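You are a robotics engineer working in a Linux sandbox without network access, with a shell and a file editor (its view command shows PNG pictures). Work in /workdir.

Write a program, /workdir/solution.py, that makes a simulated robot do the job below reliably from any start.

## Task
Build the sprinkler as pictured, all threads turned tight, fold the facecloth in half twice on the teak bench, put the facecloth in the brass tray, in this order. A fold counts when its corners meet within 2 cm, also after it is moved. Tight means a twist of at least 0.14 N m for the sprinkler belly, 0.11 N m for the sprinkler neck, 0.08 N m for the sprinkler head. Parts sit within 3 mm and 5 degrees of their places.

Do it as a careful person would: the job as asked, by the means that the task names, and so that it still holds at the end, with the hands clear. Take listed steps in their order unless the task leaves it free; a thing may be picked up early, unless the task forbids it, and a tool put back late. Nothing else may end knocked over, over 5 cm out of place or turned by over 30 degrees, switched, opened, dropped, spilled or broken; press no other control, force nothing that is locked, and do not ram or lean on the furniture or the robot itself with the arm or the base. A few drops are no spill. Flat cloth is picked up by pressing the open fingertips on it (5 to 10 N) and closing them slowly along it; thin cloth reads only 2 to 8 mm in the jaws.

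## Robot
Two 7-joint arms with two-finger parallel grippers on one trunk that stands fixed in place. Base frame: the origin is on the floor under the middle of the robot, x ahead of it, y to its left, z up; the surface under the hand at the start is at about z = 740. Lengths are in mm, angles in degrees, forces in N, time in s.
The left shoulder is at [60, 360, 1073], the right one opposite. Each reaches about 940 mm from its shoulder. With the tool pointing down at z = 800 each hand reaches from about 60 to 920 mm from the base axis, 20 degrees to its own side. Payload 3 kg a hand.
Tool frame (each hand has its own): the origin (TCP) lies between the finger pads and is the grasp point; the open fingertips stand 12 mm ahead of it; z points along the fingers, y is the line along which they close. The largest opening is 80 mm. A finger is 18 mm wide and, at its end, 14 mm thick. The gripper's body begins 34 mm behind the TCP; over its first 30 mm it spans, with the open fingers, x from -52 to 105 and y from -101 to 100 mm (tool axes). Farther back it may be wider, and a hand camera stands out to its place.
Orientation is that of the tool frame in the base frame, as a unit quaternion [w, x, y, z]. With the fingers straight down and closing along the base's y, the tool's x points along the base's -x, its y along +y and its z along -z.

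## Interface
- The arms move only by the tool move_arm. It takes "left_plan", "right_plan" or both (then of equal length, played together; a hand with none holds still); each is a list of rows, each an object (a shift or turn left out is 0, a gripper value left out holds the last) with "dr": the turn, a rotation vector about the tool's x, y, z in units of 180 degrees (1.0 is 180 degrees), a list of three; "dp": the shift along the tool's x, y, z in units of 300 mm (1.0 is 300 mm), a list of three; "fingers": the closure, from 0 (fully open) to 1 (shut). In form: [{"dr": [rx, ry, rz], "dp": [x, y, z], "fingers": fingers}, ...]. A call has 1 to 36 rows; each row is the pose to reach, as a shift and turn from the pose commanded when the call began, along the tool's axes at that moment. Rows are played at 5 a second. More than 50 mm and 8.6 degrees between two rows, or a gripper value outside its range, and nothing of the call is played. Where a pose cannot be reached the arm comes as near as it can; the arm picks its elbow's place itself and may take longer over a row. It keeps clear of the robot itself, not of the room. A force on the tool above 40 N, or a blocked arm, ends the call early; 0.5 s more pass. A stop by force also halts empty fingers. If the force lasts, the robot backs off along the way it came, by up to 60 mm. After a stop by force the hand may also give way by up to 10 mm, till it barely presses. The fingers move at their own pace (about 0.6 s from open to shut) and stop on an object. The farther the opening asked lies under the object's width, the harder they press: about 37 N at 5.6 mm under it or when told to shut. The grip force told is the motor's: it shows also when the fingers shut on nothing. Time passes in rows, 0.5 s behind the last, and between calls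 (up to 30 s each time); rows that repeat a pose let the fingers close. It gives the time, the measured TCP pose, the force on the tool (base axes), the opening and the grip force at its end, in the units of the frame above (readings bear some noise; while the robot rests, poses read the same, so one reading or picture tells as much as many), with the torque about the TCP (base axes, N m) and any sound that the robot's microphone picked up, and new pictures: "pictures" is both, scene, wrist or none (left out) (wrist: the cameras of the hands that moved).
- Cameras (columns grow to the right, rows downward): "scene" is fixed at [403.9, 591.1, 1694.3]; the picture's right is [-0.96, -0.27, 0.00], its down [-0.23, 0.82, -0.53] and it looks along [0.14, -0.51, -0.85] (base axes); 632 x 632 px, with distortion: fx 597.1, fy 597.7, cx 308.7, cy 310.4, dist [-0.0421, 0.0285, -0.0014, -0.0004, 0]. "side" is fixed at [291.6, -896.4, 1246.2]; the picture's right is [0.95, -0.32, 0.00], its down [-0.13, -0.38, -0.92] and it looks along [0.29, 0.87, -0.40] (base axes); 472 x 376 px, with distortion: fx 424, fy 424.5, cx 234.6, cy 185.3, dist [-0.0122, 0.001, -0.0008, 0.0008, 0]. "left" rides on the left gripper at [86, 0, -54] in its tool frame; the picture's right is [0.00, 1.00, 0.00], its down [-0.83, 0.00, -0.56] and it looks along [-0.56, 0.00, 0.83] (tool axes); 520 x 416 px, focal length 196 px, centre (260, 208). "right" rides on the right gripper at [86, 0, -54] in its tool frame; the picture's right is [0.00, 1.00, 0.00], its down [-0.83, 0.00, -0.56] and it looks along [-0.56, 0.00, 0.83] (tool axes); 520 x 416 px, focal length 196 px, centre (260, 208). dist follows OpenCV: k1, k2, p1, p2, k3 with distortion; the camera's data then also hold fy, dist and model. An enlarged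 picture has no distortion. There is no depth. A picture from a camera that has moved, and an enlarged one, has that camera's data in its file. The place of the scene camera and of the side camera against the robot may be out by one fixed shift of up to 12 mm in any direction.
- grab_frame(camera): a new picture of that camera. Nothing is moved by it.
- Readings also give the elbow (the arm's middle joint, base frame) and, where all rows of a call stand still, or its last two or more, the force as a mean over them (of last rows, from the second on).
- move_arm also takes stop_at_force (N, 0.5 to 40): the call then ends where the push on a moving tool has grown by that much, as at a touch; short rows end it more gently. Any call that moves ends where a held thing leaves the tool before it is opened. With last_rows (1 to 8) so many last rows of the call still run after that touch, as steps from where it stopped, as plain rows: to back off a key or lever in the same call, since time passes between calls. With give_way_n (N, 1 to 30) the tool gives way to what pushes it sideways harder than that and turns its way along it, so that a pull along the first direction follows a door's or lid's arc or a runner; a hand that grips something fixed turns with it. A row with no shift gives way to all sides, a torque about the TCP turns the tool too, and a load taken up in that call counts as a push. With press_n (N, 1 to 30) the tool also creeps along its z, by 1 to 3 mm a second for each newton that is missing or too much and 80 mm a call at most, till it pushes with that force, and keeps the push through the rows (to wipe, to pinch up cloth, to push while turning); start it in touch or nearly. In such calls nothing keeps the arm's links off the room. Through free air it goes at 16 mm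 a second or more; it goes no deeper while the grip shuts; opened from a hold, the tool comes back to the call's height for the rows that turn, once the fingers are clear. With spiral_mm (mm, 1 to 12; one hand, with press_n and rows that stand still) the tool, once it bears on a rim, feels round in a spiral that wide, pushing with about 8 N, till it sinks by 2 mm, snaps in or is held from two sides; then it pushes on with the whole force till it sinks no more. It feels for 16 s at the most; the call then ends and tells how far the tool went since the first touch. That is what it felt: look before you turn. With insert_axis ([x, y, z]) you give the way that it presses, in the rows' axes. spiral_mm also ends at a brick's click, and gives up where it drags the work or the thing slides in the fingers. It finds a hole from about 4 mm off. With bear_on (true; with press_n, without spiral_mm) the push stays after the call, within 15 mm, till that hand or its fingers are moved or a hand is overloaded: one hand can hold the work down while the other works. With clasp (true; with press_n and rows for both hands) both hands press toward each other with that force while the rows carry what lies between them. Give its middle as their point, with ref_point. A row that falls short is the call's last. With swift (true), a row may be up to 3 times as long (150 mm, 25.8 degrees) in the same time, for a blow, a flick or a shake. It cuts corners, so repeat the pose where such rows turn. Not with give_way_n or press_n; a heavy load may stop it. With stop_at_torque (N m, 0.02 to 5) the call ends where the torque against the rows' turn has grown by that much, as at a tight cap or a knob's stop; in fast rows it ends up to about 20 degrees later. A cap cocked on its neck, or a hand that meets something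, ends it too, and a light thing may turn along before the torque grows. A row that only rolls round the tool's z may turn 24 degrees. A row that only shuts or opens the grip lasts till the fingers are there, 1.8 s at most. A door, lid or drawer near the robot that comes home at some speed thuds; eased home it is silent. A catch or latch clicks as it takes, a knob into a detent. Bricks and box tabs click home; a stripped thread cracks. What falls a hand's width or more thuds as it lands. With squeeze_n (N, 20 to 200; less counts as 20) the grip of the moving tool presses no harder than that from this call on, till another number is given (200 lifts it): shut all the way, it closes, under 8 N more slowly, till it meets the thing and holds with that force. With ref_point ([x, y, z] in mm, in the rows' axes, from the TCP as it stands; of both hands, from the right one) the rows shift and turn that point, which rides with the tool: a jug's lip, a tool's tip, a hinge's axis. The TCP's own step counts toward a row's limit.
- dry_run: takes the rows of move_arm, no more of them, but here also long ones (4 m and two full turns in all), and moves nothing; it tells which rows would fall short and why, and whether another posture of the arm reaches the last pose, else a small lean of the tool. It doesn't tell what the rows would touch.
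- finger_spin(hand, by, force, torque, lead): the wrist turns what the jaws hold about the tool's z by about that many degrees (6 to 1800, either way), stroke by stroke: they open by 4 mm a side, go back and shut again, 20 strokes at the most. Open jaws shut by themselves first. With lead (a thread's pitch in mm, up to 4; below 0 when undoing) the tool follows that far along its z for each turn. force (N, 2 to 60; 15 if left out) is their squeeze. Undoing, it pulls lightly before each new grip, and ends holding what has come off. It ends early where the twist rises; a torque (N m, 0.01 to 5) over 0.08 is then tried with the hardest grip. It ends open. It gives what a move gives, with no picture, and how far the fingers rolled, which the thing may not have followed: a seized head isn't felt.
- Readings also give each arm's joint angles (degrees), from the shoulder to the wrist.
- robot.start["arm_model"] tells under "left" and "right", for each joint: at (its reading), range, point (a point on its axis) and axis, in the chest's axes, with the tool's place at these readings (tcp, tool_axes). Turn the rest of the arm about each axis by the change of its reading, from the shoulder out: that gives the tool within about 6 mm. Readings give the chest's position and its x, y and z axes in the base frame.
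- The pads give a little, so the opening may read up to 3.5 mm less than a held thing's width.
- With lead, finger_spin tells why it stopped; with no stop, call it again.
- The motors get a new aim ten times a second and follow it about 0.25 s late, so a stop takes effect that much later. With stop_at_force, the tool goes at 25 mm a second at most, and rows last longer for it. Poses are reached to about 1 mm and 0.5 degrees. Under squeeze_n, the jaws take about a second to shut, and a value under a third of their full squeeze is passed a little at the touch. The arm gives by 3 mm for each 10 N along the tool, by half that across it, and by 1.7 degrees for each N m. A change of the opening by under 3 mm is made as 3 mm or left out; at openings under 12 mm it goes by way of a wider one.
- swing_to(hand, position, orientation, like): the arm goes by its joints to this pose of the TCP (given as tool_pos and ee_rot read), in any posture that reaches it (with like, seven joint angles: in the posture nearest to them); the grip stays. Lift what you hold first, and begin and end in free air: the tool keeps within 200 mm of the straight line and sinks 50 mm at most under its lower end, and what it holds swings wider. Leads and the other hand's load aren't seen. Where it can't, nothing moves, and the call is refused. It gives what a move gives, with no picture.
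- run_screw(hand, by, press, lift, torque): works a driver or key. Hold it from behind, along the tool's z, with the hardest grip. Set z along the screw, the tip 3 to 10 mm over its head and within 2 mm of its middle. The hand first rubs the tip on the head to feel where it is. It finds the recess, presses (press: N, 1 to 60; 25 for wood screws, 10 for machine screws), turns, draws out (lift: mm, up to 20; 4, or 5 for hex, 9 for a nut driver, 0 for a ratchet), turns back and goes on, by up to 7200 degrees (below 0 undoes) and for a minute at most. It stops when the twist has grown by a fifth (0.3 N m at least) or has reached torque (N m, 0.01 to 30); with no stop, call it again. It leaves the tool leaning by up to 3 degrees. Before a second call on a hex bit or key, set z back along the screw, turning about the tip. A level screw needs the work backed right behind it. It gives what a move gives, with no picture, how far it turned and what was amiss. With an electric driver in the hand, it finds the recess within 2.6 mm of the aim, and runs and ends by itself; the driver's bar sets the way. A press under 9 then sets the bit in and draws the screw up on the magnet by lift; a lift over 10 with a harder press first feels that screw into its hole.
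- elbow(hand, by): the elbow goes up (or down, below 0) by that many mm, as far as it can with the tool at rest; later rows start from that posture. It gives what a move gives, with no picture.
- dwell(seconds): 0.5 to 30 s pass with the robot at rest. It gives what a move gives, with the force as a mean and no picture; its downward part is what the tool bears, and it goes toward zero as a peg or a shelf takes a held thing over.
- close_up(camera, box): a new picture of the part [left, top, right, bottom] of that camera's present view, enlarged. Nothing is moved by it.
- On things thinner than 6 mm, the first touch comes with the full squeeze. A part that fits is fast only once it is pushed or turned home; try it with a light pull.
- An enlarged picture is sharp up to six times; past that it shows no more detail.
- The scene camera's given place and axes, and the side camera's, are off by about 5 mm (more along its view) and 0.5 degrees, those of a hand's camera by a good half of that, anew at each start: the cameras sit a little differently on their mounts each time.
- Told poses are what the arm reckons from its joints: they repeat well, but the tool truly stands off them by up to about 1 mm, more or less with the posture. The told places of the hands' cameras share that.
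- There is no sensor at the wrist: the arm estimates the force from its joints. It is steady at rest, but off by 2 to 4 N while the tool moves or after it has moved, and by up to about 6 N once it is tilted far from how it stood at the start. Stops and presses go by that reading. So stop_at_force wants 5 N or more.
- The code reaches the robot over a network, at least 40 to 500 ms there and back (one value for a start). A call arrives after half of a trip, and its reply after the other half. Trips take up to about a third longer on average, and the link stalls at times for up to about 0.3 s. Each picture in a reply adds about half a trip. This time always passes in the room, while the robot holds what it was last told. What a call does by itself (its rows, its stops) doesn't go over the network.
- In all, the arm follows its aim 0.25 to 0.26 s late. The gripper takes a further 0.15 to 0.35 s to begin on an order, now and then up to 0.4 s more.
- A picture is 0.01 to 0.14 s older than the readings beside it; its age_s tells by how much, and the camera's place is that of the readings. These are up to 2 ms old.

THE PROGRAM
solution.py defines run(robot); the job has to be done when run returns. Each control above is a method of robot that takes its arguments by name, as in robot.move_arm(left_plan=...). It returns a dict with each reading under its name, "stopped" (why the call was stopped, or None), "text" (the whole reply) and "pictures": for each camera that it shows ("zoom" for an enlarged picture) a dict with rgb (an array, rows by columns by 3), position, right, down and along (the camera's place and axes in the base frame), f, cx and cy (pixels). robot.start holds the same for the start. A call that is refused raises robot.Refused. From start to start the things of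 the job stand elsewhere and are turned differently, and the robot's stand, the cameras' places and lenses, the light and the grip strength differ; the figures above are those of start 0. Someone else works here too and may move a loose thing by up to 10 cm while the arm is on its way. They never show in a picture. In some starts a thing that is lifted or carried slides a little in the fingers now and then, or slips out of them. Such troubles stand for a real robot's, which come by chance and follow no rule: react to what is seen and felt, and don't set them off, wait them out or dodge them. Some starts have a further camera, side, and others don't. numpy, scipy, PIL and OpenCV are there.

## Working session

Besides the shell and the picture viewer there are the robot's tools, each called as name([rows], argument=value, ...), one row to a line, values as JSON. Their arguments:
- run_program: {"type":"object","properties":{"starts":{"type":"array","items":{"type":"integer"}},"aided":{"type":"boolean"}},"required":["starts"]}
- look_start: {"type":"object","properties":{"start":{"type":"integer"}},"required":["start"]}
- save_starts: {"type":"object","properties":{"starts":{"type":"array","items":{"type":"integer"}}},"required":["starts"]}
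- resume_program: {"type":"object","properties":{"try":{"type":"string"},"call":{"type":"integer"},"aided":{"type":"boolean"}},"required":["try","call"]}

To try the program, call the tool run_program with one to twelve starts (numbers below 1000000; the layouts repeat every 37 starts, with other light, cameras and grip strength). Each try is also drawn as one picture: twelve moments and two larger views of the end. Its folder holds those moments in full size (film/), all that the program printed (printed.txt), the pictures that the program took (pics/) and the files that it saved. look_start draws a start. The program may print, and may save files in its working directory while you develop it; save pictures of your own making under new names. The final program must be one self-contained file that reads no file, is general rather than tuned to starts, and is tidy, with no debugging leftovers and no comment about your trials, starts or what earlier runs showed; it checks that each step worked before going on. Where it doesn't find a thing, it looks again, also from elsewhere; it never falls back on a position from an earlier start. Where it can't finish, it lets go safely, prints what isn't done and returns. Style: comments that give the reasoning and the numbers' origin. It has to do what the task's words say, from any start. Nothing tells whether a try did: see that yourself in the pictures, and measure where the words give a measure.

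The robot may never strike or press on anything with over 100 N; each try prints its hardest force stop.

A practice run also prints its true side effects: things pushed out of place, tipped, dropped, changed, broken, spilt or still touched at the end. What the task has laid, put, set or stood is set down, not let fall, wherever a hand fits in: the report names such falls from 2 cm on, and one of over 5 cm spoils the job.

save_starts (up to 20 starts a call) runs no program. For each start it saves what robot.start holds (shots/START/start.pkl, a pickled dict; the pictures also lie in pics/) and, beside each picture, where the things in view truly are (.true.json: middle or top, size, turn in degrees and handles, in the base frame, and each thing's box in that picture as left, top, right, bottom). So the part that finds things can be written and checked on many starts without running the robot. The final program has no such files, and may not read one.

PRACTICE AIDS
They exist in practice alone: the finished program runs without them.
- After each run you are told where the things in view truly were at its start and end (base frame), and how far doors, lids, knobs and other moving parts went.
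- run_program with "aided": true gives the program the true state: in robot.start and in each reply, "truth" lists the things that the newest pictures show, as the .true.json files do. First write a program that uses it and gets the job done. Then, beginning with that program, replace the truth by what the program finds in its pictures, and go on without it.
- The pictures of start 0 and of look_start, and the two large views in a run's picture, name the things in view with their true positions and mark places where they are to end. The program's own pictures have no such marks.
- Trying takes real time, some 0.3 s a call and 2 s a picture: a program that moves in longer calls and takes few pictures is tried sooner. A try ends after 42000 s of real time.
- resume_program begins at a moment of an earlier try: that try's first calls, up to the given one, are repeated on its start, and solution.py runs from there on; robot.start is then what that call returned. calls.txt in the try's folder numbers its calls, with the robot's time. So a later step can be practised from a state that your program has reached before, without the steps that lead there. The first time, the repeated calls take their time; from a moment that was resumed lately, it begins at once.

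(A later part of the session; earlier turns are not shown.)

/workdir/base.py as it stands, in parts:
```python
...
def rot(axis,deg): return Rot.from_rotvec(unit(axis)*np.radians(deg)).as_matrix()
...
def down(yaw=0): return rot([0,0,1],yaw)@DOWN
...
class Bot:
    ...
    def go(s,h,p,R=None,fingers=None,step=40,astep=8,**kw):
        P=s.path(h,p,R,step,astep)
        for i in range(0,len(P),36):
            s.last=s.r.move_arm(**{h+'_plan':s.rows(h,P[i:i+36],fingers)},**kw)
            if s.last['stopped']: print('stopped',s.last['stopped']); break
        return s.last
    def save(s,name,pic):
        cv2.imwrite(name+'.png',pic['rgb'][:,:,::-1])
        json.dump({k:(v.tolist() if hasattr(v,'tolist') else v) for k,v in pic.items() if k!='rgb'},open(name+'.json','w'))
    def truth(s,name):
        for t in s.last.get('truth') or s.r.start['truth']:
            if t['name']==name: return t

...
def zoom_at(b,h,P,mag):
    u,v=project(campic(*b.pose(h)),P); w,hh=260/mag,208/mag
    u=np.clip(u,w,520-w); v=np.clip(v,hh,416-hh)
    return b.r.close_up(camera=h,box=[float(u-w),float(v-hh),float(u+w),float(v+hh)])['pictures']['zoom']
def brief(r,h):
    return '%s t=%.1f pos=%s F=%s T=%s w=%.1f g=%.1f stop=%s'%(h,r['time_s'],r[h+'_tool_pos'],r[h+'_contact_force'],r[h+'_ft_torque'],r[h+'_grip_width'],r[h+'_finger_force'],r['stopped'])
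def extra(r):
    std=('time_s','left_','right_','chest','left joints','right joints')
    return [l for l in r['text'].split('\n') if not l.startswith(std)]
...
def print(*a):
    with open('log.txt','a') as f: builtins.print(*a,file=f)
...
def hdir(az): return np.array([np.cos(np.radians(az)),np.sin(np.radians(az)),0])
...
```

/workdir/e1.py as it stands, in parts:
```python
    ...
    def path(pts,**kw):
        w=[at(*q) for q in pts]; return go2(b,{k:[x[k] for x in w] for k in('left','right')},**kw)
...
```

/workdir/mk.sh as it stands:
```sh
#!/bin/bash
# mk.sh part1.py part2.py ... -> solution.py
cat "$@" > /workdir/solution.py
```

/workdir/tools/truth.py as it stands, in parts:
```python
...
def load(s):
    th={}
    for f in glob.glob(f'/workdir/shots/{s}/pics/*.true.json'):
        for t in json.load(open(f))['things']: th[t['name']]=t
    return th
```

View /workdir/start0/pics/000_scene.png

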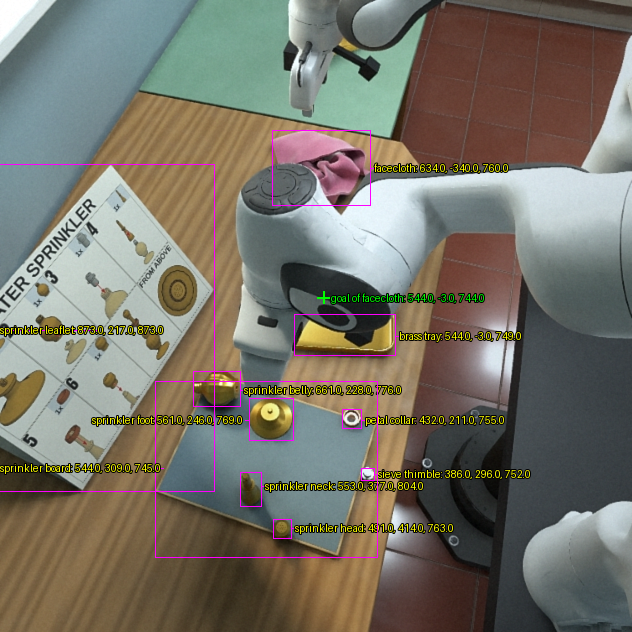

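```bash
cd /workdir; ls runs/004_start1 runs/004_start1/pics | head -60; cat tools/truth.py tools/montage.py; python3 - <<'E'
import sys; sys.path.insert(0,'tools')
from truth import load
import json
for s in (27,0):
    T=load(s)
    for k,t in (T.items() if isinstance(T,dict) else [(t['name'],t) for t in T]): print(s,json.dumps(t)[:400])
E
```

```text
runs/004_start1:
calls.txt
film
film.png
pics
printed.txt
solution.py
z_belly.json
z_belly.png
z_collar.json
z_collar.png
z_foot.json
z_foot.png
z_head.json
z_head.png
z_neck.json
z_neck.png
z_thimble.json
z_thimble.png

runs/004_start1/pics:
000_left.json
000_left.png
000_right.json
000_right.png
000_scene.json
000_scene.png
000_side.json
000_side.png
002_left.json
002_left.png
003_zoom.json
003_zoom.png
004_zoom.json
004_zoom.png
005_zoom.json
005_zoom.png
006_zoom.json
006_zoom.png
007_zoom.json
007_zoom.png
008_zoom.json
008_zoom.png
009_zoom.json
009_zoom.png
010_zoom.json
010_zoom.png
014_zoom.json
014_zoom.png
019_zoom.json
019_zoom.png
023_zoom.json
023_zoom.png
028_zoom.json
028_zoom.png
033_zoom.json
033_zoom.png
038_zoom.json
038_zoom.png
import json,glob
def load(s):
    th={}
    for f in glob.glob(f'/workdir/shots/{s}/pics/*.true.json'):
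        for t in json.load(open(f))['things']: th[t['name']]=t
    return th
import sys, cv2, numpy as np
def montage(imgs, cols, out, scale=1.0, labels=None):
    h=max(i.shape[0] for i in imgs); w=max(i.shape[1] for i in imgs)
    rows=(len(imgs)+cols-1)//cols
    M=np.zeros((rows*h,cols*w,3),np.uint8)
    for k,i in enumerate(imgs):
        i=i.copy()
        if labels: cv2.putText(i,str(labels[k]),(4,20),0,0.6,(0,255,255),2)
        M[k//cols*h:k//cols*h+i.shape[0],k%cols*w:k%cols*w+i.shape[1]]=i
    if scale!=1: M=cv2.resize(M,None,fx=scale,fy=scale,interpolation=cv2.INTER_AREA if scale<1 else cv2.INTER_CUBIC)
    cv2.imwrite(out,M)
if __name__=='__main__':
    out,cols,scale=sys.argv[1],int(sys.argv[2]),float(sys.argv[3])
    fs=sys.argv[4:]
    montage([cv2.imread(f) for f in fs],cols,out,scale,[f.split('/')[-3]+'/'+f.split('/')[-1][:-4] if f.count('/')>1 else f for f in fs])
27 {"name": "sprinkler foot", "centre": [474.0, 288.0, 769.0], "size": [72.0, 72.0, 38.0], "yaw": 44.0, "tilt": 0, "foot_top_z": [750.0, 788.0], "box": [257, 83, 297, 128]}
27 {"name": "sieve thimble", "centre": [413.0, 395.0, 762.0], "size": [20.0, 20.0, 24.0], "yaw": -58.0, "tilt": 0, "foot_top_z": [750.0, 774.0], "box": [341, 56, 355, 72]}
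27 {"name": "petal collar", "centre": [382.0, 302.0, 755.0], "size": [29.0, 29.0, 10.0], "yaw": 128.0, "tilt": 0, "foot_top_z": [750.0, 760.0], "box": [279, 26, 300, 53]}
27 {"name": "sprinkler belly", "centre": [586.0, 361.0, 786.0], "size": [57.0, 57.0, 72.0], "yaw": -88.0, "tilt": 0, "foot_top_z": [750.0, 822.0], "box": [297, 156, 327, 186]}
27 {"name": "sprinkler neck", "centre": [490.0, 371.0, 804.0], "size": [31.0, 31.0, 108.0], "yaw": -88.0, "tilt": 0, "foot_top_z": [750.0, 858.0], "box": [313, 107, 345, 134]}
27 {"name": "sprinkler head", "centre": [347.0, 400.0, 763.0], "size": [26.0, 26.0, 26.0], "yaw": -22.0, "tilt": 0, "foot_top_z": [750.0, 776.0], "box": [352, 0, 376, 18]}
27 {"name": "facecloth", "centre": [591.0, -355.0, 761.0], "corners": [[511.0, -273.0, 750.0], [516.0, -427.0, 769.0], [718.0, -343.0, 747.0], [631.0, -246.0, 743.0]], "top_z": 803.0, "own_corners": [[550.0, -270.0, 774.0], [631.0, -246.0, 743.0], [623.0, -301.0, 766.0], [483.0, -403.0, 748.0]], "lies_open": 0.27, "box": [0, 149, 40, 217]}
27 {"name": "teak bench", "top": [683.0, 178.0, 740.0], "size": [1295.0, 780.0], "yaw": -90.0}
27 {"name": "towel tray", "top": [448.0, 56.0, 744.0], "size": [204.0, 274.0], "yaw": -89.0}
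27 {"name": "sprinkler board", "centre": [487.0, 303.0, 745.0], "size": [220.0, 300.0, 10.0], "yaw": -88.0, "tilt": 0, "foot_top_z": [740.0, 750.0], "box": [213, 0, 363, 188]}
27 {"name": "sprinkler leaflet", "centre": [821.0, 241.0, 873.0], "size": [420.0, 193.0, 265.0], "yaw": -94.0, "tilt": 0, "foot_top_z": [740.0, 1005.0], "box": [139, 211, 356, 352]}
27 {"name": "brass tray", "centre": [448.0, 56.0, 749.0], "size": [210.0, 280.0, 18.0], "yaw": -89.0, "tilt": 0, "foot_top_z": [740.0, 758.0], "box": [37, 0, 215, 169]}
0 {"name": "sprinkler foot", "centre": [561.0, 246.0, 769.0], "size": [72.0, 72.0, 38.0], "yaw": -93.0, "tilt": 0, "foot_top_z": [750.0, 788.0], "box": [249, 139, 293, 181]}
0 {"name": "sieve thimble", "centre": [386.0, 296.0, 752.0], "size": [20.0, 20.0, 24.0], "yaw": -10.0, "tilt": 0, "foot_top_z": [740.0, 764.0], "box": [310, 3, 328, 27]}
0 {"name": "petal collar", "centre": [432.0, 211.0, 755.0], "size": [29.0, 29.0, 10.0], "yaw": 95.0, "tilt": 0, "foot_top_z": [750.0, 760.0], "box": [234, 50, 258, 79]}
0 {"name": "sprinkler belly", "centre": [661.0, 228.0, 776.0], "size": [57.0, 57.0, 72.0], "yaw": -63.0, "tilt": 99, "foot_top_z": [732.0, 819.0], "box": [243, 198, 276, 235]}
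0 {"name": "sprinkler neck", "centre": [553.0, 377.0, 804.0], "size": [31.0, 31.0, 108.0], "yaw": -93.0, "tilt": 0, "foot_top_z": [750.0, 858.0], "box": [341, 146, 389, 190]}
0 {"name": "sprinkler head", "centre": [491.0, 414.0, 763.0], "size": [26.0, 26.0, 26.0], "yaw": 14.0, "tilt": 0, "foot_top_z": [750.0, 776.0], "box": [380, 106, 405, 127]}
0 {"name": "facecloth", "centre": [634.0, -340.0, 760.0], "corners": [[515.0, -354.0, 746.0], [699.0, -423.0, 761.0], [755.0, -381.0, 755.0], [580.0, -236.0, 763.0]], "top_z": 799.0, "own_corners": [[616.0, -240.0, 772.0], [704.0, -246.0, 743.0], [710.0, -295.0, 743.0], [515.0, -354.0, 746.0]], "lies_open": 0.29, "box": [0, 191, 36, 235]}
0 {"name": "teak bench", "top": [733.0, 178.0, 740.0], "size": [1295.0, 780.0], "yaw": -90.0}
0 {"name": "towel tray", "top": [544.0, -3.0, 744.0], "size": [204.0, 274.0], "yaw": -78.0}
0 {"name": "sprinkler board", "centre": [544.0, 309.0, 745.0], "size": [220.0, 300.0, 10.0], "yaw": -93.0, "tilt": 0, "foot_top_z": [740.0, 750.0], "box": [242, 20, 423, 225]}
0 {"name": "brass tray", "centre": [544.0, -3.0, 749.0], "size": [210.0, 280.0, 18.0], "yaw": -78.0, "tilt": 0, "foot_top_z": [740.0, 758.0], "box": [0, 21, 205, 228]}
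0 {"name": "sprinkler leaflet", "centre": [873.0, 217.0, 873.0], "size": [420.0, 193.0, 265.0], "yaw": -99.0, "tilt": 0, "foot_top_z": [740.0, 1005.0], "box": [140, 239, 362, 377]}
```

```bash
cd /workdir; python3 tools/montage.py v/parts.png 3 1 runs/004_start1/z_{foot,belly,neck,head,collar,thimble}.png; python3 tools/montage.py v/leaf.png 3 1 runs/004_start1/pics/{003,004,005,006,007,008}_zoom.png
```

```text
(no output)
```

View /workdir/v/parts.png

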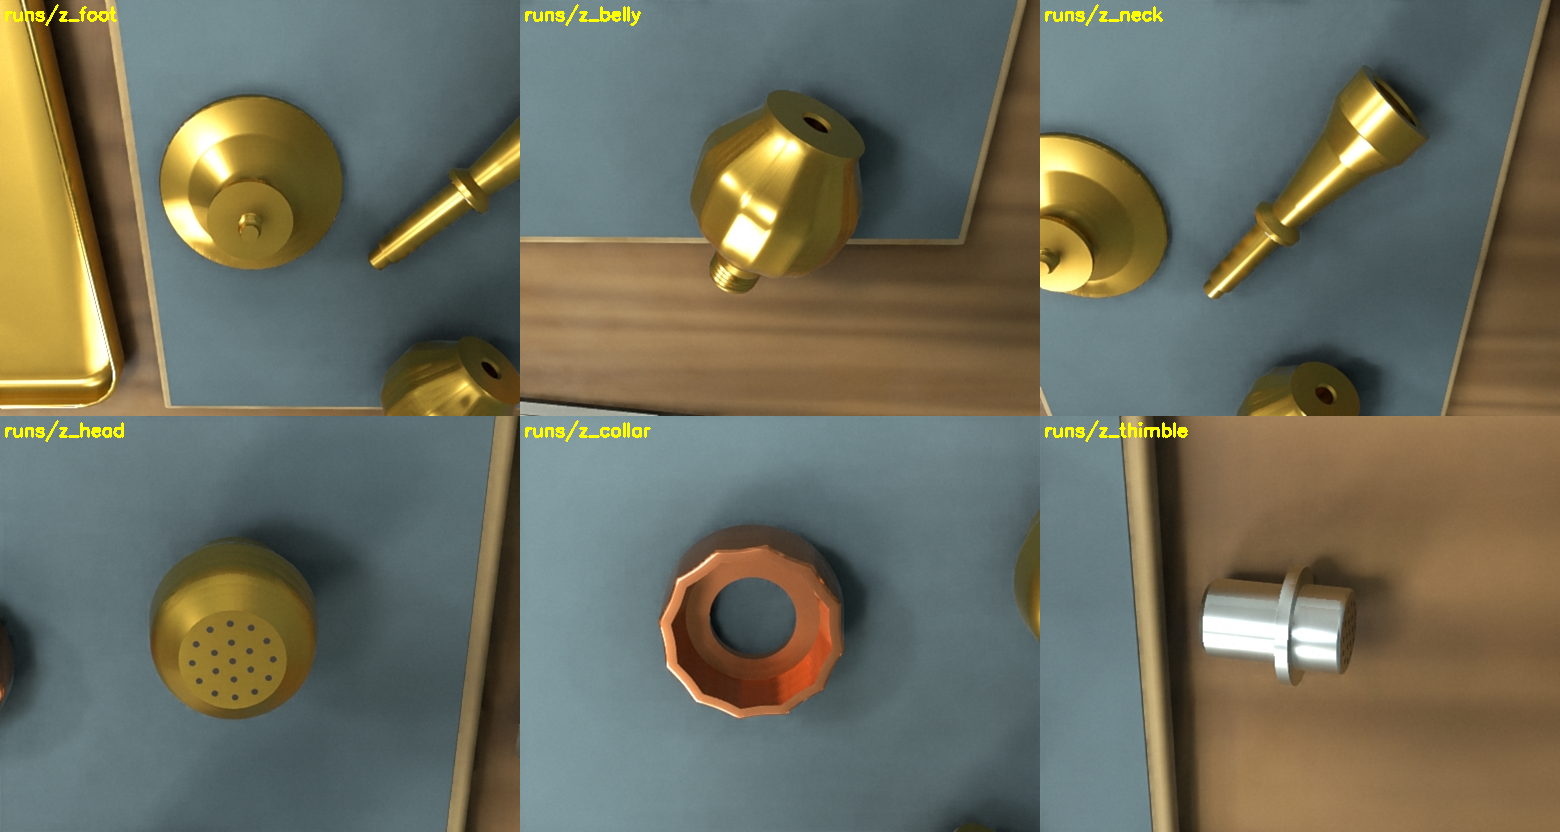

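View /workdir/v/leaf.png

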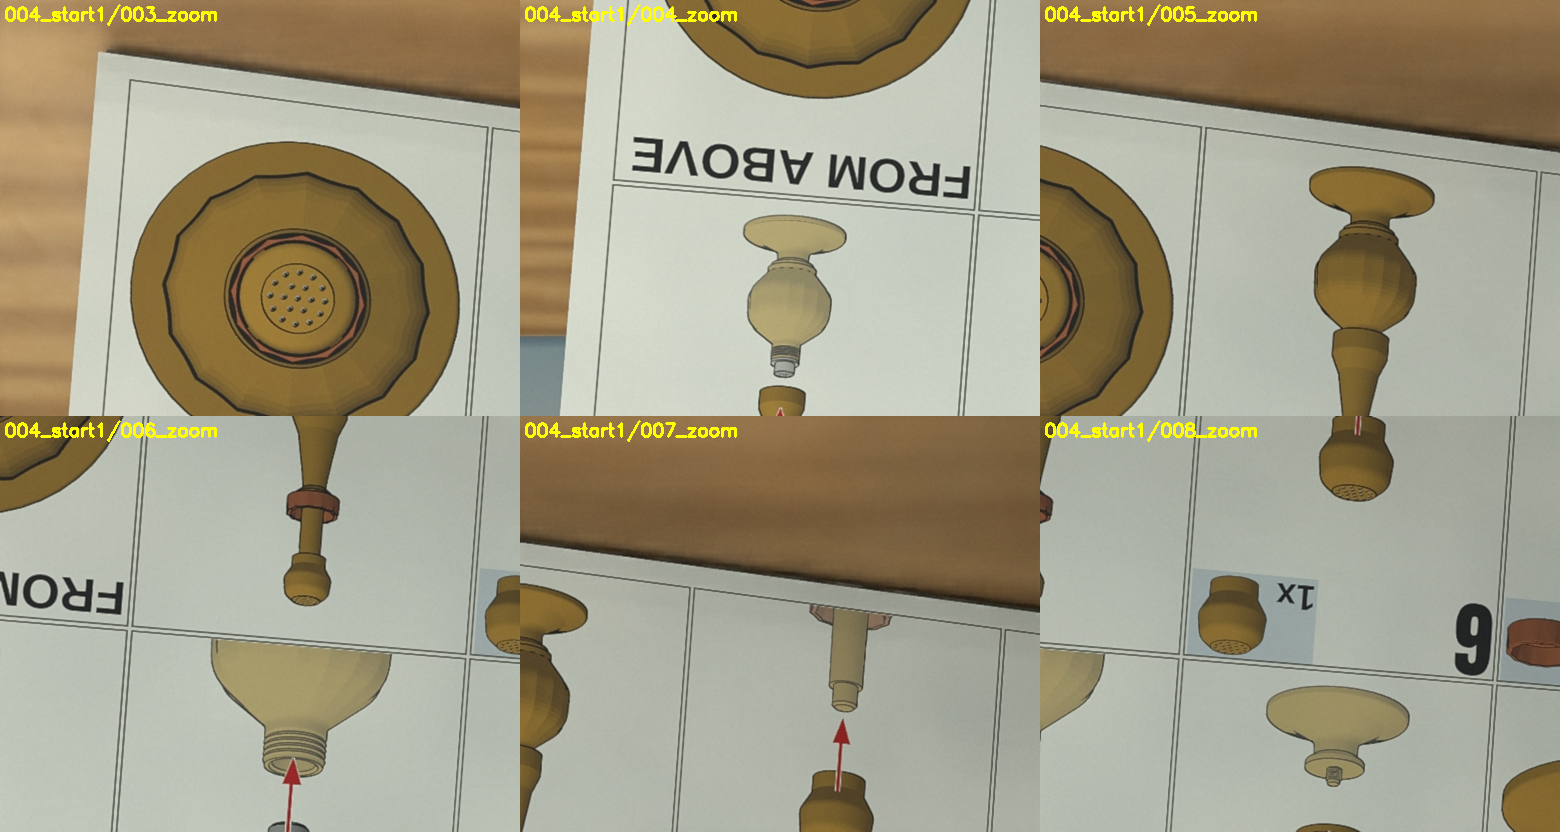

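```bash
cd /workdir; cat > e2.py <<'E'

def run(robot):
    b=Bot(robot); h='left'
    T={t['name']:t for t in robot.start['truth']}
    def side(name,az,mag,dist=60,z=815):
        c=np.array(T[name]['centre']); u=hdir(az)
        R=rot(np.cross(u,Z),30)@down(az)
        p=c-u*dist; p[2]=z
        b.go(h,[p[0],p[1],930],R); b.go(h,p,R)
        b.save('z_'+name.split()[1],zoom_at(b,h,c,mag)); print(brief(b.last,h),extra(b.last))
        b.go(h,[p[0],p[1],930],R)
    side('sprinkler head',-70,6,50,800); side('sieve thimble',-90,6,50,800); side('sprinkler neck',-90,2.2,70); side('sprinkler belly',-90,2.6,70)
    side('sprinkler foot',70,3,70,800); side('petal collar',70,6,50,800)
    c=np.array(T['sprinkler belly']['centre']); F=np.array(T['sprinkler foot']['centre'])
    R=down(0)
    b.go(h,[c[0],c[1],930],R); b.go(h,[c[0],c[1],792],R,step=25)
    b.last=robot.move_arm(left_plan=[{'fingers':1}]*3,squeeze_n=40); print(brief(b.last,h),extra(b.last))
    b.go(h,[c[0],c[1],930],R); b.go(h,[F[0],F[1],930],R); b.go(h,[F[0],F[1],836],R,step=20)
    b.last=robot.grab_frame(camera='left')|b.last; print(b.truth('sprinkler belly'))
    b.go(h,[F[0],F[1],815],R,step=5,stop_at_force=6); print(brief(b.last,h),extra(b.last))
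    b.last=robot.move_arm(left_plan=[{}]*6,press_n=10,spiral_mm=4); print(brief(b.last,h),extra(b.last))
    def show():
        r=robot.grab_frame(camera='left')
        for t in r['truth']:
            if t['name'] in('sprinkler belly','sprinkler foot'): print(t)
    show()
    for k in range(3):
        b.last=robot.finger_spin(hand=h,by=360,force=15,torque=0.17,lead=1.25); print(brief(b.last,h),extra(b.last)); show()
E
./mk.sh base.py e2.py
```

```text
(no output)
```

run_program(starts=[27], aided=true)

```text
start 27: the program ran to its end; ended at 89 s after 40 calls; force stops 1, the hardest at 40 N; side effects: none; picture: runs/012_start27/film.png
truly, at the start (base frame, mm): sprinkler foot middle [474.0, 288.0, 769.0], turned 44.0 degrees; sieve thimble middle [413.0, 395.0, 762.0], turned -58.0 degrees; petal collar middle [382.0, 302.0, 755.0], turned 128.0 degrees; sprinkler belly middle [586.0, 361.0, 786.0], turned -88.0 degrees; sprinkler neck middle [490.0, 371.0, 804.0], turned -88.0 degrees; sprinkler head middle [347.0, 400.0, 763.0], turned -22.0 degrees; facecloth middle [591.0, -355.0, 761.0], its own corners [[550.0, -270.0, 774.0], [631.0, -246.0, 743.0], [623.0, -301.0, 766.0], [483.0, -403.0, 748.0]], 27% lying open; teak bench top [683.0, 178.0, 740.0], turned -90.0 degrees; towel tray top [448.0, 56.0, 744.0], turned -89.0 degrees; sprinkler board middle [487.0, 303.0, 745.0], turned -88.0 degrees; sprinkler leaflet middle [821.0, 241.0, 873.0], turned -94.0 degrees; brass tray middle [448.0, 56.0, 749.0], turned -89.0 degrees
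truly, at the end (base frame, mm): sprinkler foot middle [474.0, 288.0, 769.0], turned 44.0 degrees; sieve thimble middle [413.0, 395.0, 762.0], turned -58.0 degrees; petal collar middle [382.0, 302.0, 755.0], turned 128.0 degrees; sprinkler belly middle [545.0, 283.0, 786.0], turned -92.0 degrees; sprinkler neck middle [490.0, 371.0, 804.0], turned -87.0 degrees; sprinkler head middle [347.0, 400.0, 763.0], turned -22.0 degrees; facecloth middle [591.0, -355.0, 761.0], its own corners [[550.0, -270.0, 774.0], [631.0, -246.0, 743.0], [623.0, -301.0, 766.0], [483.0, -403.0, 748.0]], 27% lying open; teak bench top [683.0, 178.0, 740.0], turned -90.0 degrees; towel tray top [448.0, 56.0, 744.0], turned -89.0 degrees; sprinkler board middle [487.0, 303.0, 745.0], turned -88.0 degrees; brass tray middle [448.0, 56.0, 749.0], turned -89.0 degrees; sprinkler leaflet middle [821.0, 241.0, 873.0], turned -94.0 degrees
```

```bash
cd /workdir; cat runs/012_start27/log.txt; python3 tools/montage.py v/parts.png 3 1 runs/012_start27/z_{foot,belly,neck,head,collar,thimble}.png
```

```text
left t=5.0 pos=[330.3, 447.8, 800.3] F=[-1.2, -0.8, 2.1] T=[0.16, 0.0, 0.07] w=80.0 g=0.0 stop=None []
left t=12.4 pos=[412.6, 447.0, 800.2] F=[1.8, -2.8, 2.6] T=[0.17, 0.04, -0.16] w=80.0 g=0.1 stop=None []
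left t=19.5 pos=[490.0, 440.1, 814.8] F=[1.2, 0.4, 2.8] T=[0.03, 0.16, 0.07] w=80.0 g=0.1 stop=None []
left t=27.2 pos=[586.0, 431.8, 812.9] F=[-0.1, -0.8, 2.3] T=[0.25, -0.18, 0.04] w=80.0 g=0.1 stop=None []
left t=37.2 pos=[449.2, 222.3, 798.9] F=[-0.9, -1.0, 4.5] T=[0.08, 0.21, -0.09] w=80.0 g=0.1 stop=None []
left t=43.7 pos=[364.4, 254.8, 799.8] F=[-0.1, 2.3, 2.2] T=[-0.15, 0.15, -0.16] w=80.0 g=0.0 stop=None []
stopped stopped in row 6 (left hand): the force on the tool passed its limit at 40 N (the readings are from after the stop); the commanded pose is now the measured one
left t=53.7 pos=[587.0, 360.8, 808.0] F=[-0.5, -0.4, 1.8] T=[0.09, 0.03, -0.04] w=0.0 g=21.1 stop=None ['stops so far: 1, the hardest at 40 N']
{'name': 'sprinkler belly', 'centre': [545.0, 283.0, 786.0], 'size': [57.0, 57.0, 72.0], 'yaw': -92.0, 'tilt': 0, 'foot_top_z': [750.0, 822.0]}
stopped stopped in row 5 (left hand): the force on the tool changed by as much as was asked; the commanded pose now lies on the row's line, as far along as the tool got
left t=61.9 pos=[474.2, 287.6, 823.6] F=[-0.8, -1.6, -0.9] T=[0.2, -0.07, -0.1] w=0.0 g=21.2 stop=stopped in row 5 (left hand): the force on the tool changed by as much as was asked; the commanded pose now lies on the row's line, as far along as the tool got ['stops so far: 1, the hardest at 40 N', "stopped in row 5 (left hand): the force on the tool changed by as much as was asked; the commanded pose now lies on the row's line, as far along as the tool got"]
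left t=79.5 pos=[474.4, 289.1, 822.6] F=[-0.6, -2.5, 6.9] T=[0.92, -0.16, -0.12] w=0.0 g=21.3 stop=None ['the left tool went since the first touch: [0.0, 1.3, -0.6]', 'stops so far: 1, the hardest at 40 N']
{'name': 'sprinkler foot', 'centre': [474.0, 288.0, 769.0], 'size': [72.0, 72.0, 38.0], 'yaw': 44.0, 'tilt': 0, 'foot_top_z': [750.0, 788.0]}
{'name': 'sprinkler belly', 'centre': [545.0, 283.0, 786.0], 'size': [57.0, 57.0, 72.0], 'yaw': -92.0, 'tilt': 0, 'foot_top_z': [750.0, 822.0]}
left t=82.4 pos=[474.3, 288.8, 822.5] F=[-1.2, -0.5, -0.3] T=[0.08, -0.06, -0.07] w=0.0 g=21.3 stop=the jaws are shut, and hold nothing ['stops so far: 1, the hardest at 40 N', 'fingers rolled: 0.0', 'strokes: 0', 'stopped: the jaws are shut, and hold nothing']
{'name': 'sprinkler foot', 'centre': [474.0, 288.0, 769.0], 'size': [72.0, 72.0, 38.0], 'yaw': 44.0, 'tilt': 0, 'foot_top_z': [750.0, 788.0]}
{'name': 'sprinkler belly', 'centre': [545.0, 283.0, 786.0], 'size': [57.0, 57.0, 72.0], 'yaw': -92.0, 'tilt': 0, 'foot_top_z': [750.0, 822.0]}
left t=85.5 pos=[474.3, 288.8, 822.5] F=[-1.2, -0.6, -0.3] T=[0.08, -0.07, -0.07] w=0.0 g=21.1 stop=the jaws are shut, and hold nothing ['stops so far: 1, the hardest at 40 N', 'fingers rolled: 0.0', 'strokes: 0', 'stopped: the jaws are shut, and hold nothing']
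{'name': 'sprinkler foot', 'centre': [474.0, 288.0, 769.0], 'size': [72.0, 72.0, 38.0], 'yaw': 44.0, 'tilt': 0, 'foot_top_z': [750.0, 788.0]}
{'name': 'sprinkler belly', 'centre': [545.0, 283.0, 786.0], 'size': [57.0, 57.0, 72.0], 'yaw': -92.0, 'tilt': 0, 'foot_top_z': [750.0, 822.0]}
left t=88.6 pos=[474.3, 288.8, 822.5] F=[-1.2, -0.5, -0.2] T=[0.07, -0.07, -0.07] w=0.0 g=21.0 stop=the jaws are shut, and hold nothing ['stops so far: 1, the hardest at 40 N', 'fingers rolled: 0.0', 'strokes: 0', 'stopped: the jaws are shut, and hold nothing']
{'name': 'sprinkler foot', 'centre': [474.0, 288.0, 769.0], 'size': [72.0, 72.0, 38.0], 'yaw': 44.0, 'tilt': 0, 'foot_top_z': [750.0, 788.0]}
{'name': 'sprinkler belly', 'centre': [545.0, 283.0, 786.0], 'size': [57.0, 57.0, 72.0], 'yaw': -92.0, 'tilt': 0, 'foot_top_z': [750.0, 822.0]}
```

View /workdir/v/parts.png

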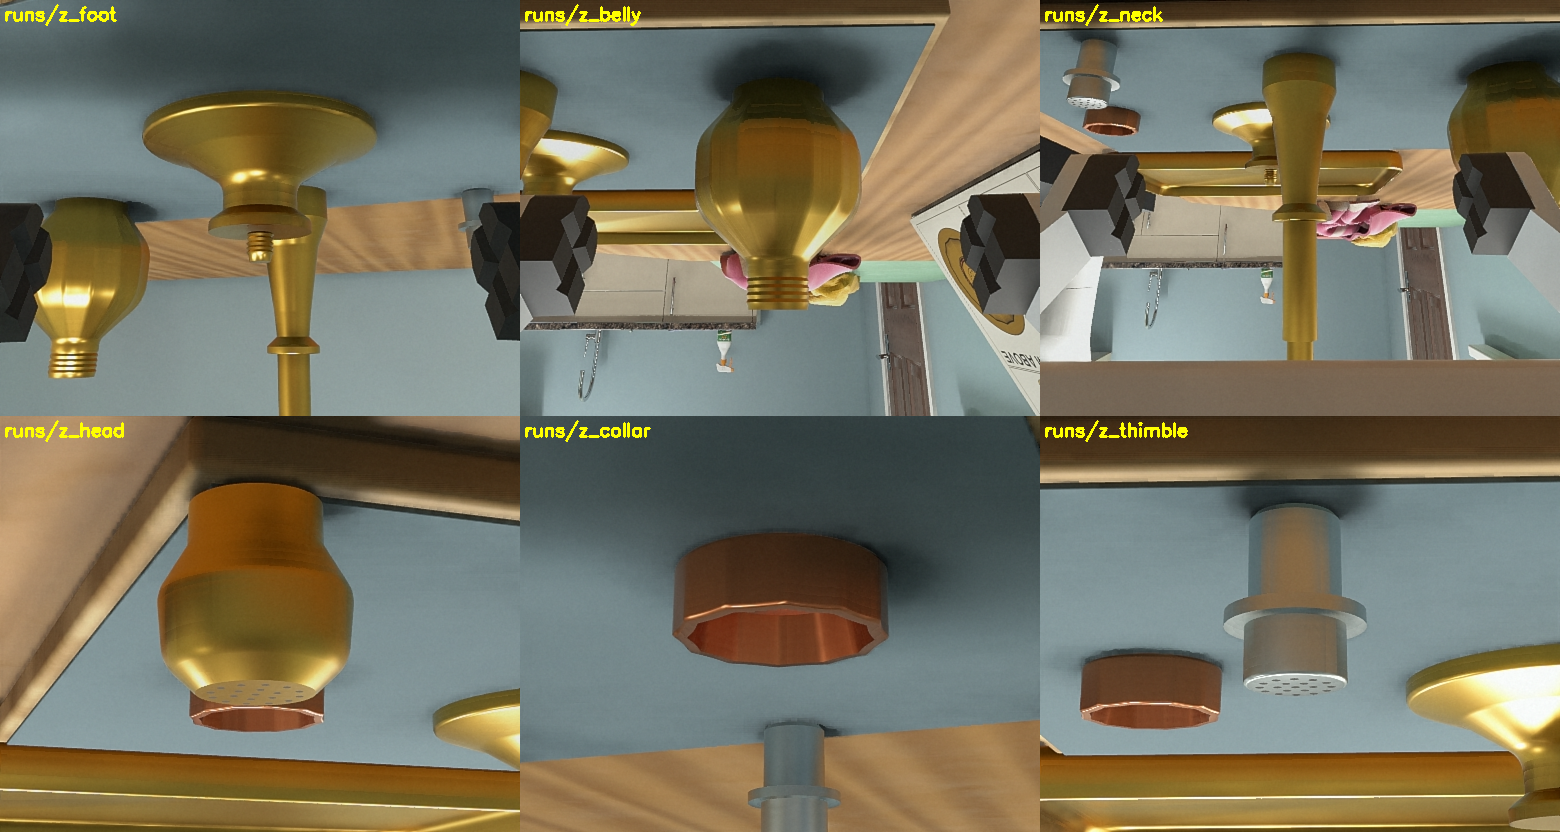

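```bash
cd /workdir; cat runs/012_start27/calls.txt | cut -c1-150; python3 - <<'E'
import cv2
im=cv2.imread('runs/012_start27/z_neck.png')
a=cv2.resize(im[130:290,0:130],None,fx=5,fy=5,interpolation=cv2.INTER_CUBIC)
b=cv2.resize(im[130:290,390:520],None,fx=5,fy=5,interpolation=cv2.INTER_CUBIC)
import numpy as np
o=np.hstack([a,b]).astype(float)/255
cv2.imwrite('v/fing.png',(o**0.55*255).astype(np.uint8))
E
```

```text
1 2.9 s move_arm
2 5.0 s move_arm
3 5.4 s close_up
4 8.1 s move_arm
5 9.7 s move_arm
6 12.4 s move_arm
7 12.9 s close_up
8 15.7 s move_arm
9 17.8 s move_arm
10 19.5 s move_arm
11 19.9 s close_up
12 22.6 s move_arm
13 24.8 s move_arm
14 27.2 s move_arm
15 27.7 s close_up
16 29.4 s move_arm
17 35.3 s move_arm
18 37.2 s move_arm
19 37.6 s close_up
20 39.6 s move_arm
21 41.9 s move_arm
22 43.7 s move_arm
23 44.1 s close_up
24 46.0 s move_arm
25 49.1 s move_arm
26 51.4 s move_arm
27 53.7 s move_arm
28 55.5 s move_arm
29 57.3 s move_arm
30 59.3 s move_arm
31 59.7 s grab_frame
32 61.9 s move_arm
33 79.5 s move_arm
34 79.8 s grab_frame
35 82.4 s finger_spin
36 82.9 s grab_frame
37 85.5 s finger_spin
38 86.0 s grab_frame
39 88.6 s finger_spin
40 89.0 s grab_frame
```

View /workdir/v/fing.png

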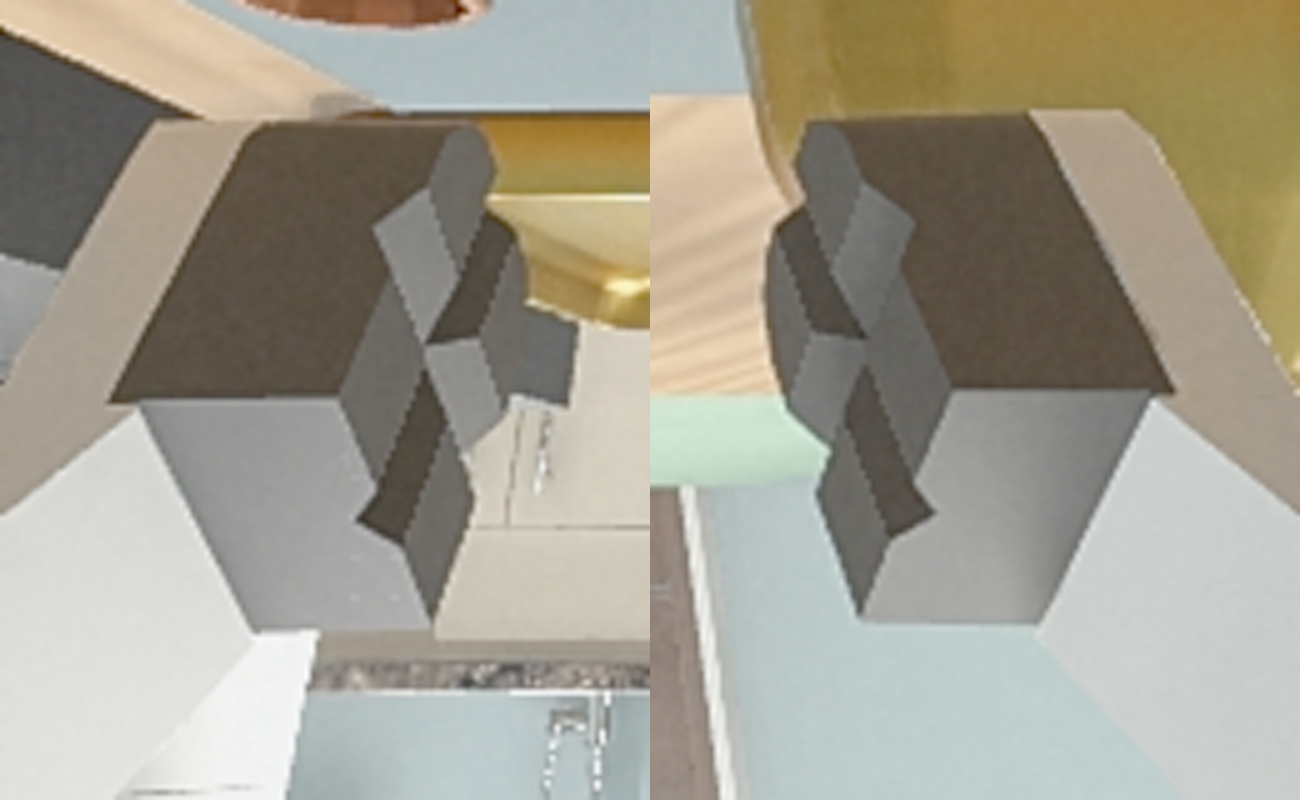

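```bash
cd /workdir
cat > tools/prof.py <<'E'
import numpy as np, cv2, json, sys
sys.path.insert(0,'/workdir/tools')
PROF={
'foot':[(0,35),(1,36),(3,36),(9,22),(17,11),(21,10.5),(26,15),(30,15),(30,3.8),(38,3.8)],
'belly':[(0,15),(4,16),(14,25),(26,28.5),(38,27),(56,12),(60,9.5),(62,10),(72,10)],
'neck':[(0,15.5),(12,15.5),(22,12),(58,6),(60,9.5),(62,9.5),(64,5.5),(101,5.5),(101,4),(108,4)],
'head':[(0,9.3),(7,9.3),(14,13),(20,13),(26,8)],
'collar':[(0,14.5),(10,14.5)],
'thimble':[(0,6),(1,6.7),(14,6.7),(14,10),(16,10),(16,7),(23,7),(24,6.3)],
}
def loadpic(n):
    p=json.load(open(n+'.json')); p={k:(np.array(v) if isinstance(v,list) else v) for k,v in p.items()}; p['bgr']=cv2.imread(n+'.png'); return p
def proj(pic,P):
    P=np.asarray(P,float)-pic['position']; z=P@pic['along']
    return np.stack([pic['cx']+pic['f']*(P@pic['right'])/z,pic['cy']+pic['f']*(P@pic['down'])/z],-1)
def draw(pic,prof,base,axis,S=2,off=(0,0)):
    axis=np.array(axis,float); a=np.cross(axis,[0.3,0.5,0.1]); a/=np.linalg.norm(a); b=np.cross(axis,a)
    t=np.linspace(0,2*np.pi,64); ring=np.cos(t)[:,None]*a+np.sin(t)[:,None]*b
    im=cv2.resize(pic['bgr'],None,fx=S,fy=S,interpolation=cv2.INTER_CUBIC); m=np.zeros(im.shape[:2],np.uint8)
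    C=[(proj(pic,base+axis*z+ring*r)+off)*S for z,r in prof]
    for c0,c1 in zip(C,C[1:]): cv2.fillConvexPoly(m,cv2.convexHull((np.vstack([c0,c1])*16).astype(np.int32)),255,shift=4)
    cs,_=cv2.findContours(m,cv2.RETR_LIST,cv2.CHAIN_APPROX_NONE)
    for c in cs:
        for q in c[::3,0]: im[q[1],q[0]]=(255,0,255)
    for c in C:
        for q in c[::1]:
            if 0<=q[0]<im.shape[1]-1 and 0<=q[1]<im.shape[0]-1: cv2.circle(im,(int(q[0]),int(q[1])),0,(255,255,0),-1)
    return im
if __name__=='__main__':
    pos={'foot':(474,288),'thimble':(413,395),'collar':(382,302),'belly':(586,361),'neck':(490,371),'head':(347,400)}
    # measure: print ray distance r,z for hand-read silhouette points
    for n in pos:
        pic=loadpic('/workdir/runs/012_start27/z_'+n)
        im=draw(pic,PROF[n],np.array([*pos[n],750.]),[0,0,1])
        cv2.imwrite(f'/workdir/v/p_{n}.png',cv2.rotate(im[:,200:840],cv2.ROTATE_180))
E
python3 tools/prof.py; python3 tools/montage.py v/parts.png 3 1 v/p_{foot,belly,neck,head,collar,thimble}.png
```

```text
(no output)
```

View /workdir/v/parts.png

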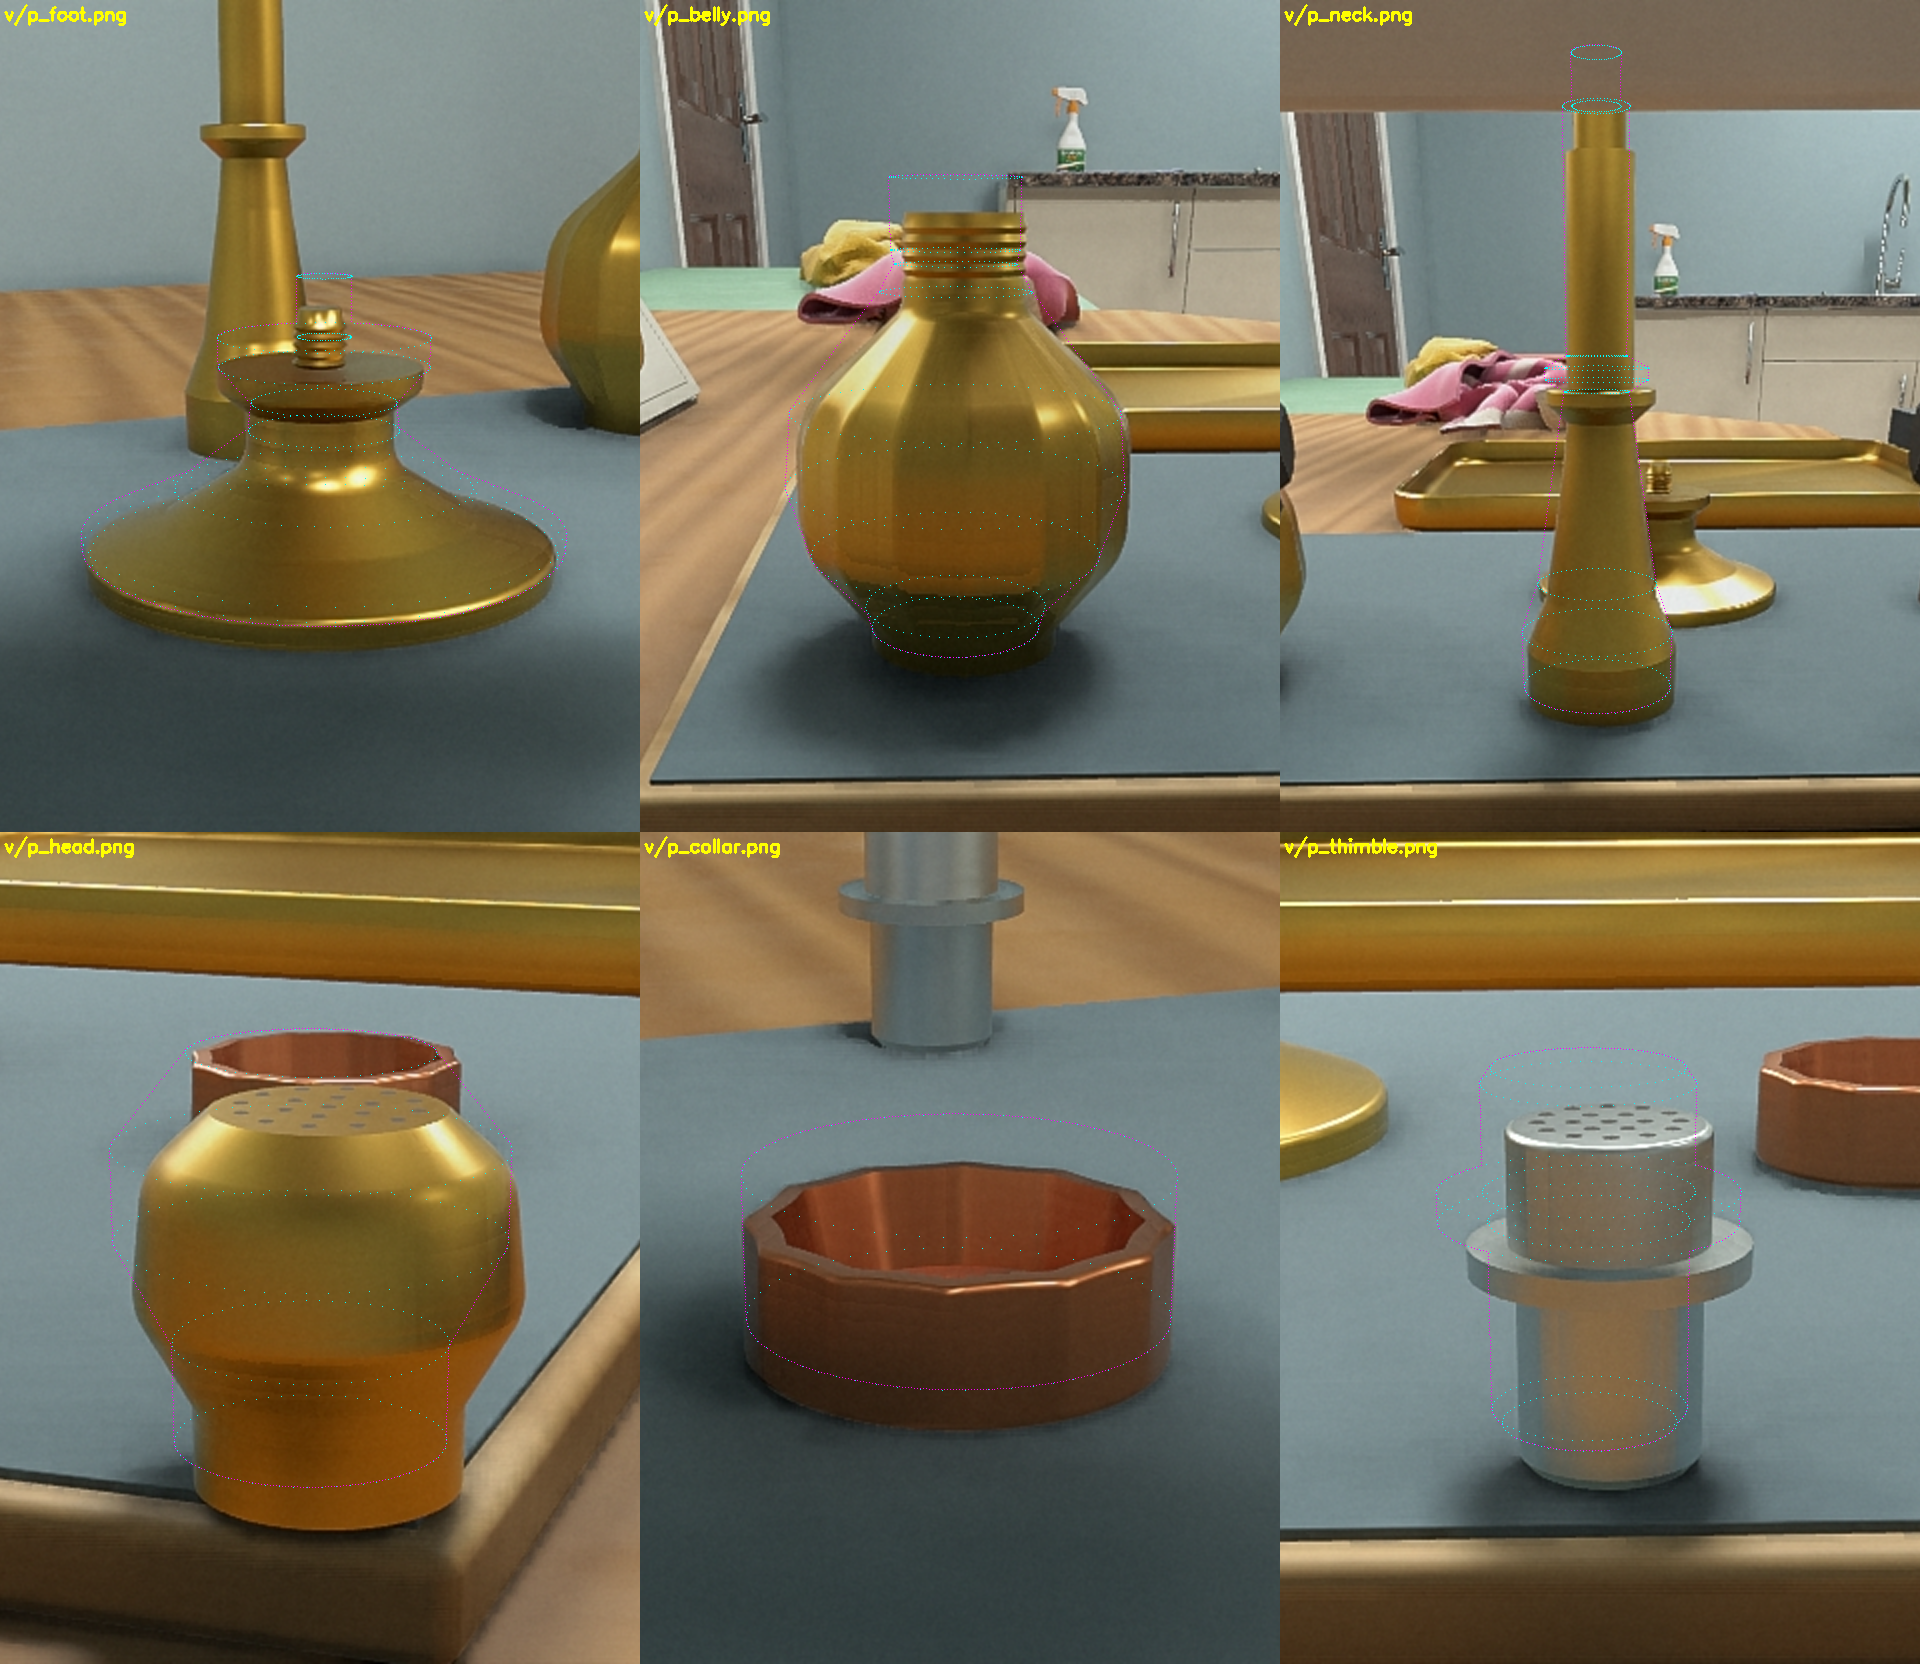

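```bash
cd /workdir; cat > e2.py <<'E'
def tr(b,name,cam='left'):
    for c in (cam,'scene','side','right'):
        try: r=b.r.grab_frame(camera=c)
        except b.r.Refused: continue
        for t in r['truth']:
            if t['name']==name: return t
def sh(b,*names):
    r=b.r.grab_frame(camera='left')
    print('  ',[(t['name'].split()[1],t['centre'],t['yaw'],t['tilt']) for t in r['truth'] if t['name'].split()[-1] in names])
def say(b,h='left'): print(brief(b.last,h)[:150],[x for x in extra(b.last) if not x.startswith('stops so')])
def run(robot):
    b=Bot(robot); h='left'
    R=down(0)
    for k in range(3):
        c=np.array(tr(b,'sprinkler belly')['centre'])
        b.go(h,[c[0],c[1],900],R)
        if np.linalg.norm(c-tr(b,'sprinkler belly')['centre'])<2: break
        print('moved')
    b.go(h,[c[0],c[1],840],R,step=25); print(tr(b,'sprinkler belly'))
    b.go(h,[c[0],c[1],790],R,step=25,stop_at_force=10)
    b.last=robot.move_arm(left_plan=[{'fingers':1}]*3,squeeze_n=40); say(b)
    F=np.array(tr(b,'sprinkler foot')['centre'])
    b.go(h,[c[0],c[1],930],R); b.go(h,[F[0],F[1],930],R); b.go(h,[F[0],F[1],836],R,step=20); say(b)
    sh(b,'belly','foot')
    b.go(h,[F[0],F[1],815],R,step=5,stop_at_force=6); say(b);sh(b,'belly','foot')
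    b.last=robot.move_arm(left_plan=[{}]*6,press_n=10,spiral_mm=4); say(b);sh(b,'belly','foot')
    for k in range(6):
        b.last=robot.finger_spin(hand=h,by=180,force=15,torque=0.17,lead=1.25); say(b); sh(b,'belly','foot')
E
./mk.sh base.py e2.py
```

```text
(no output)
```

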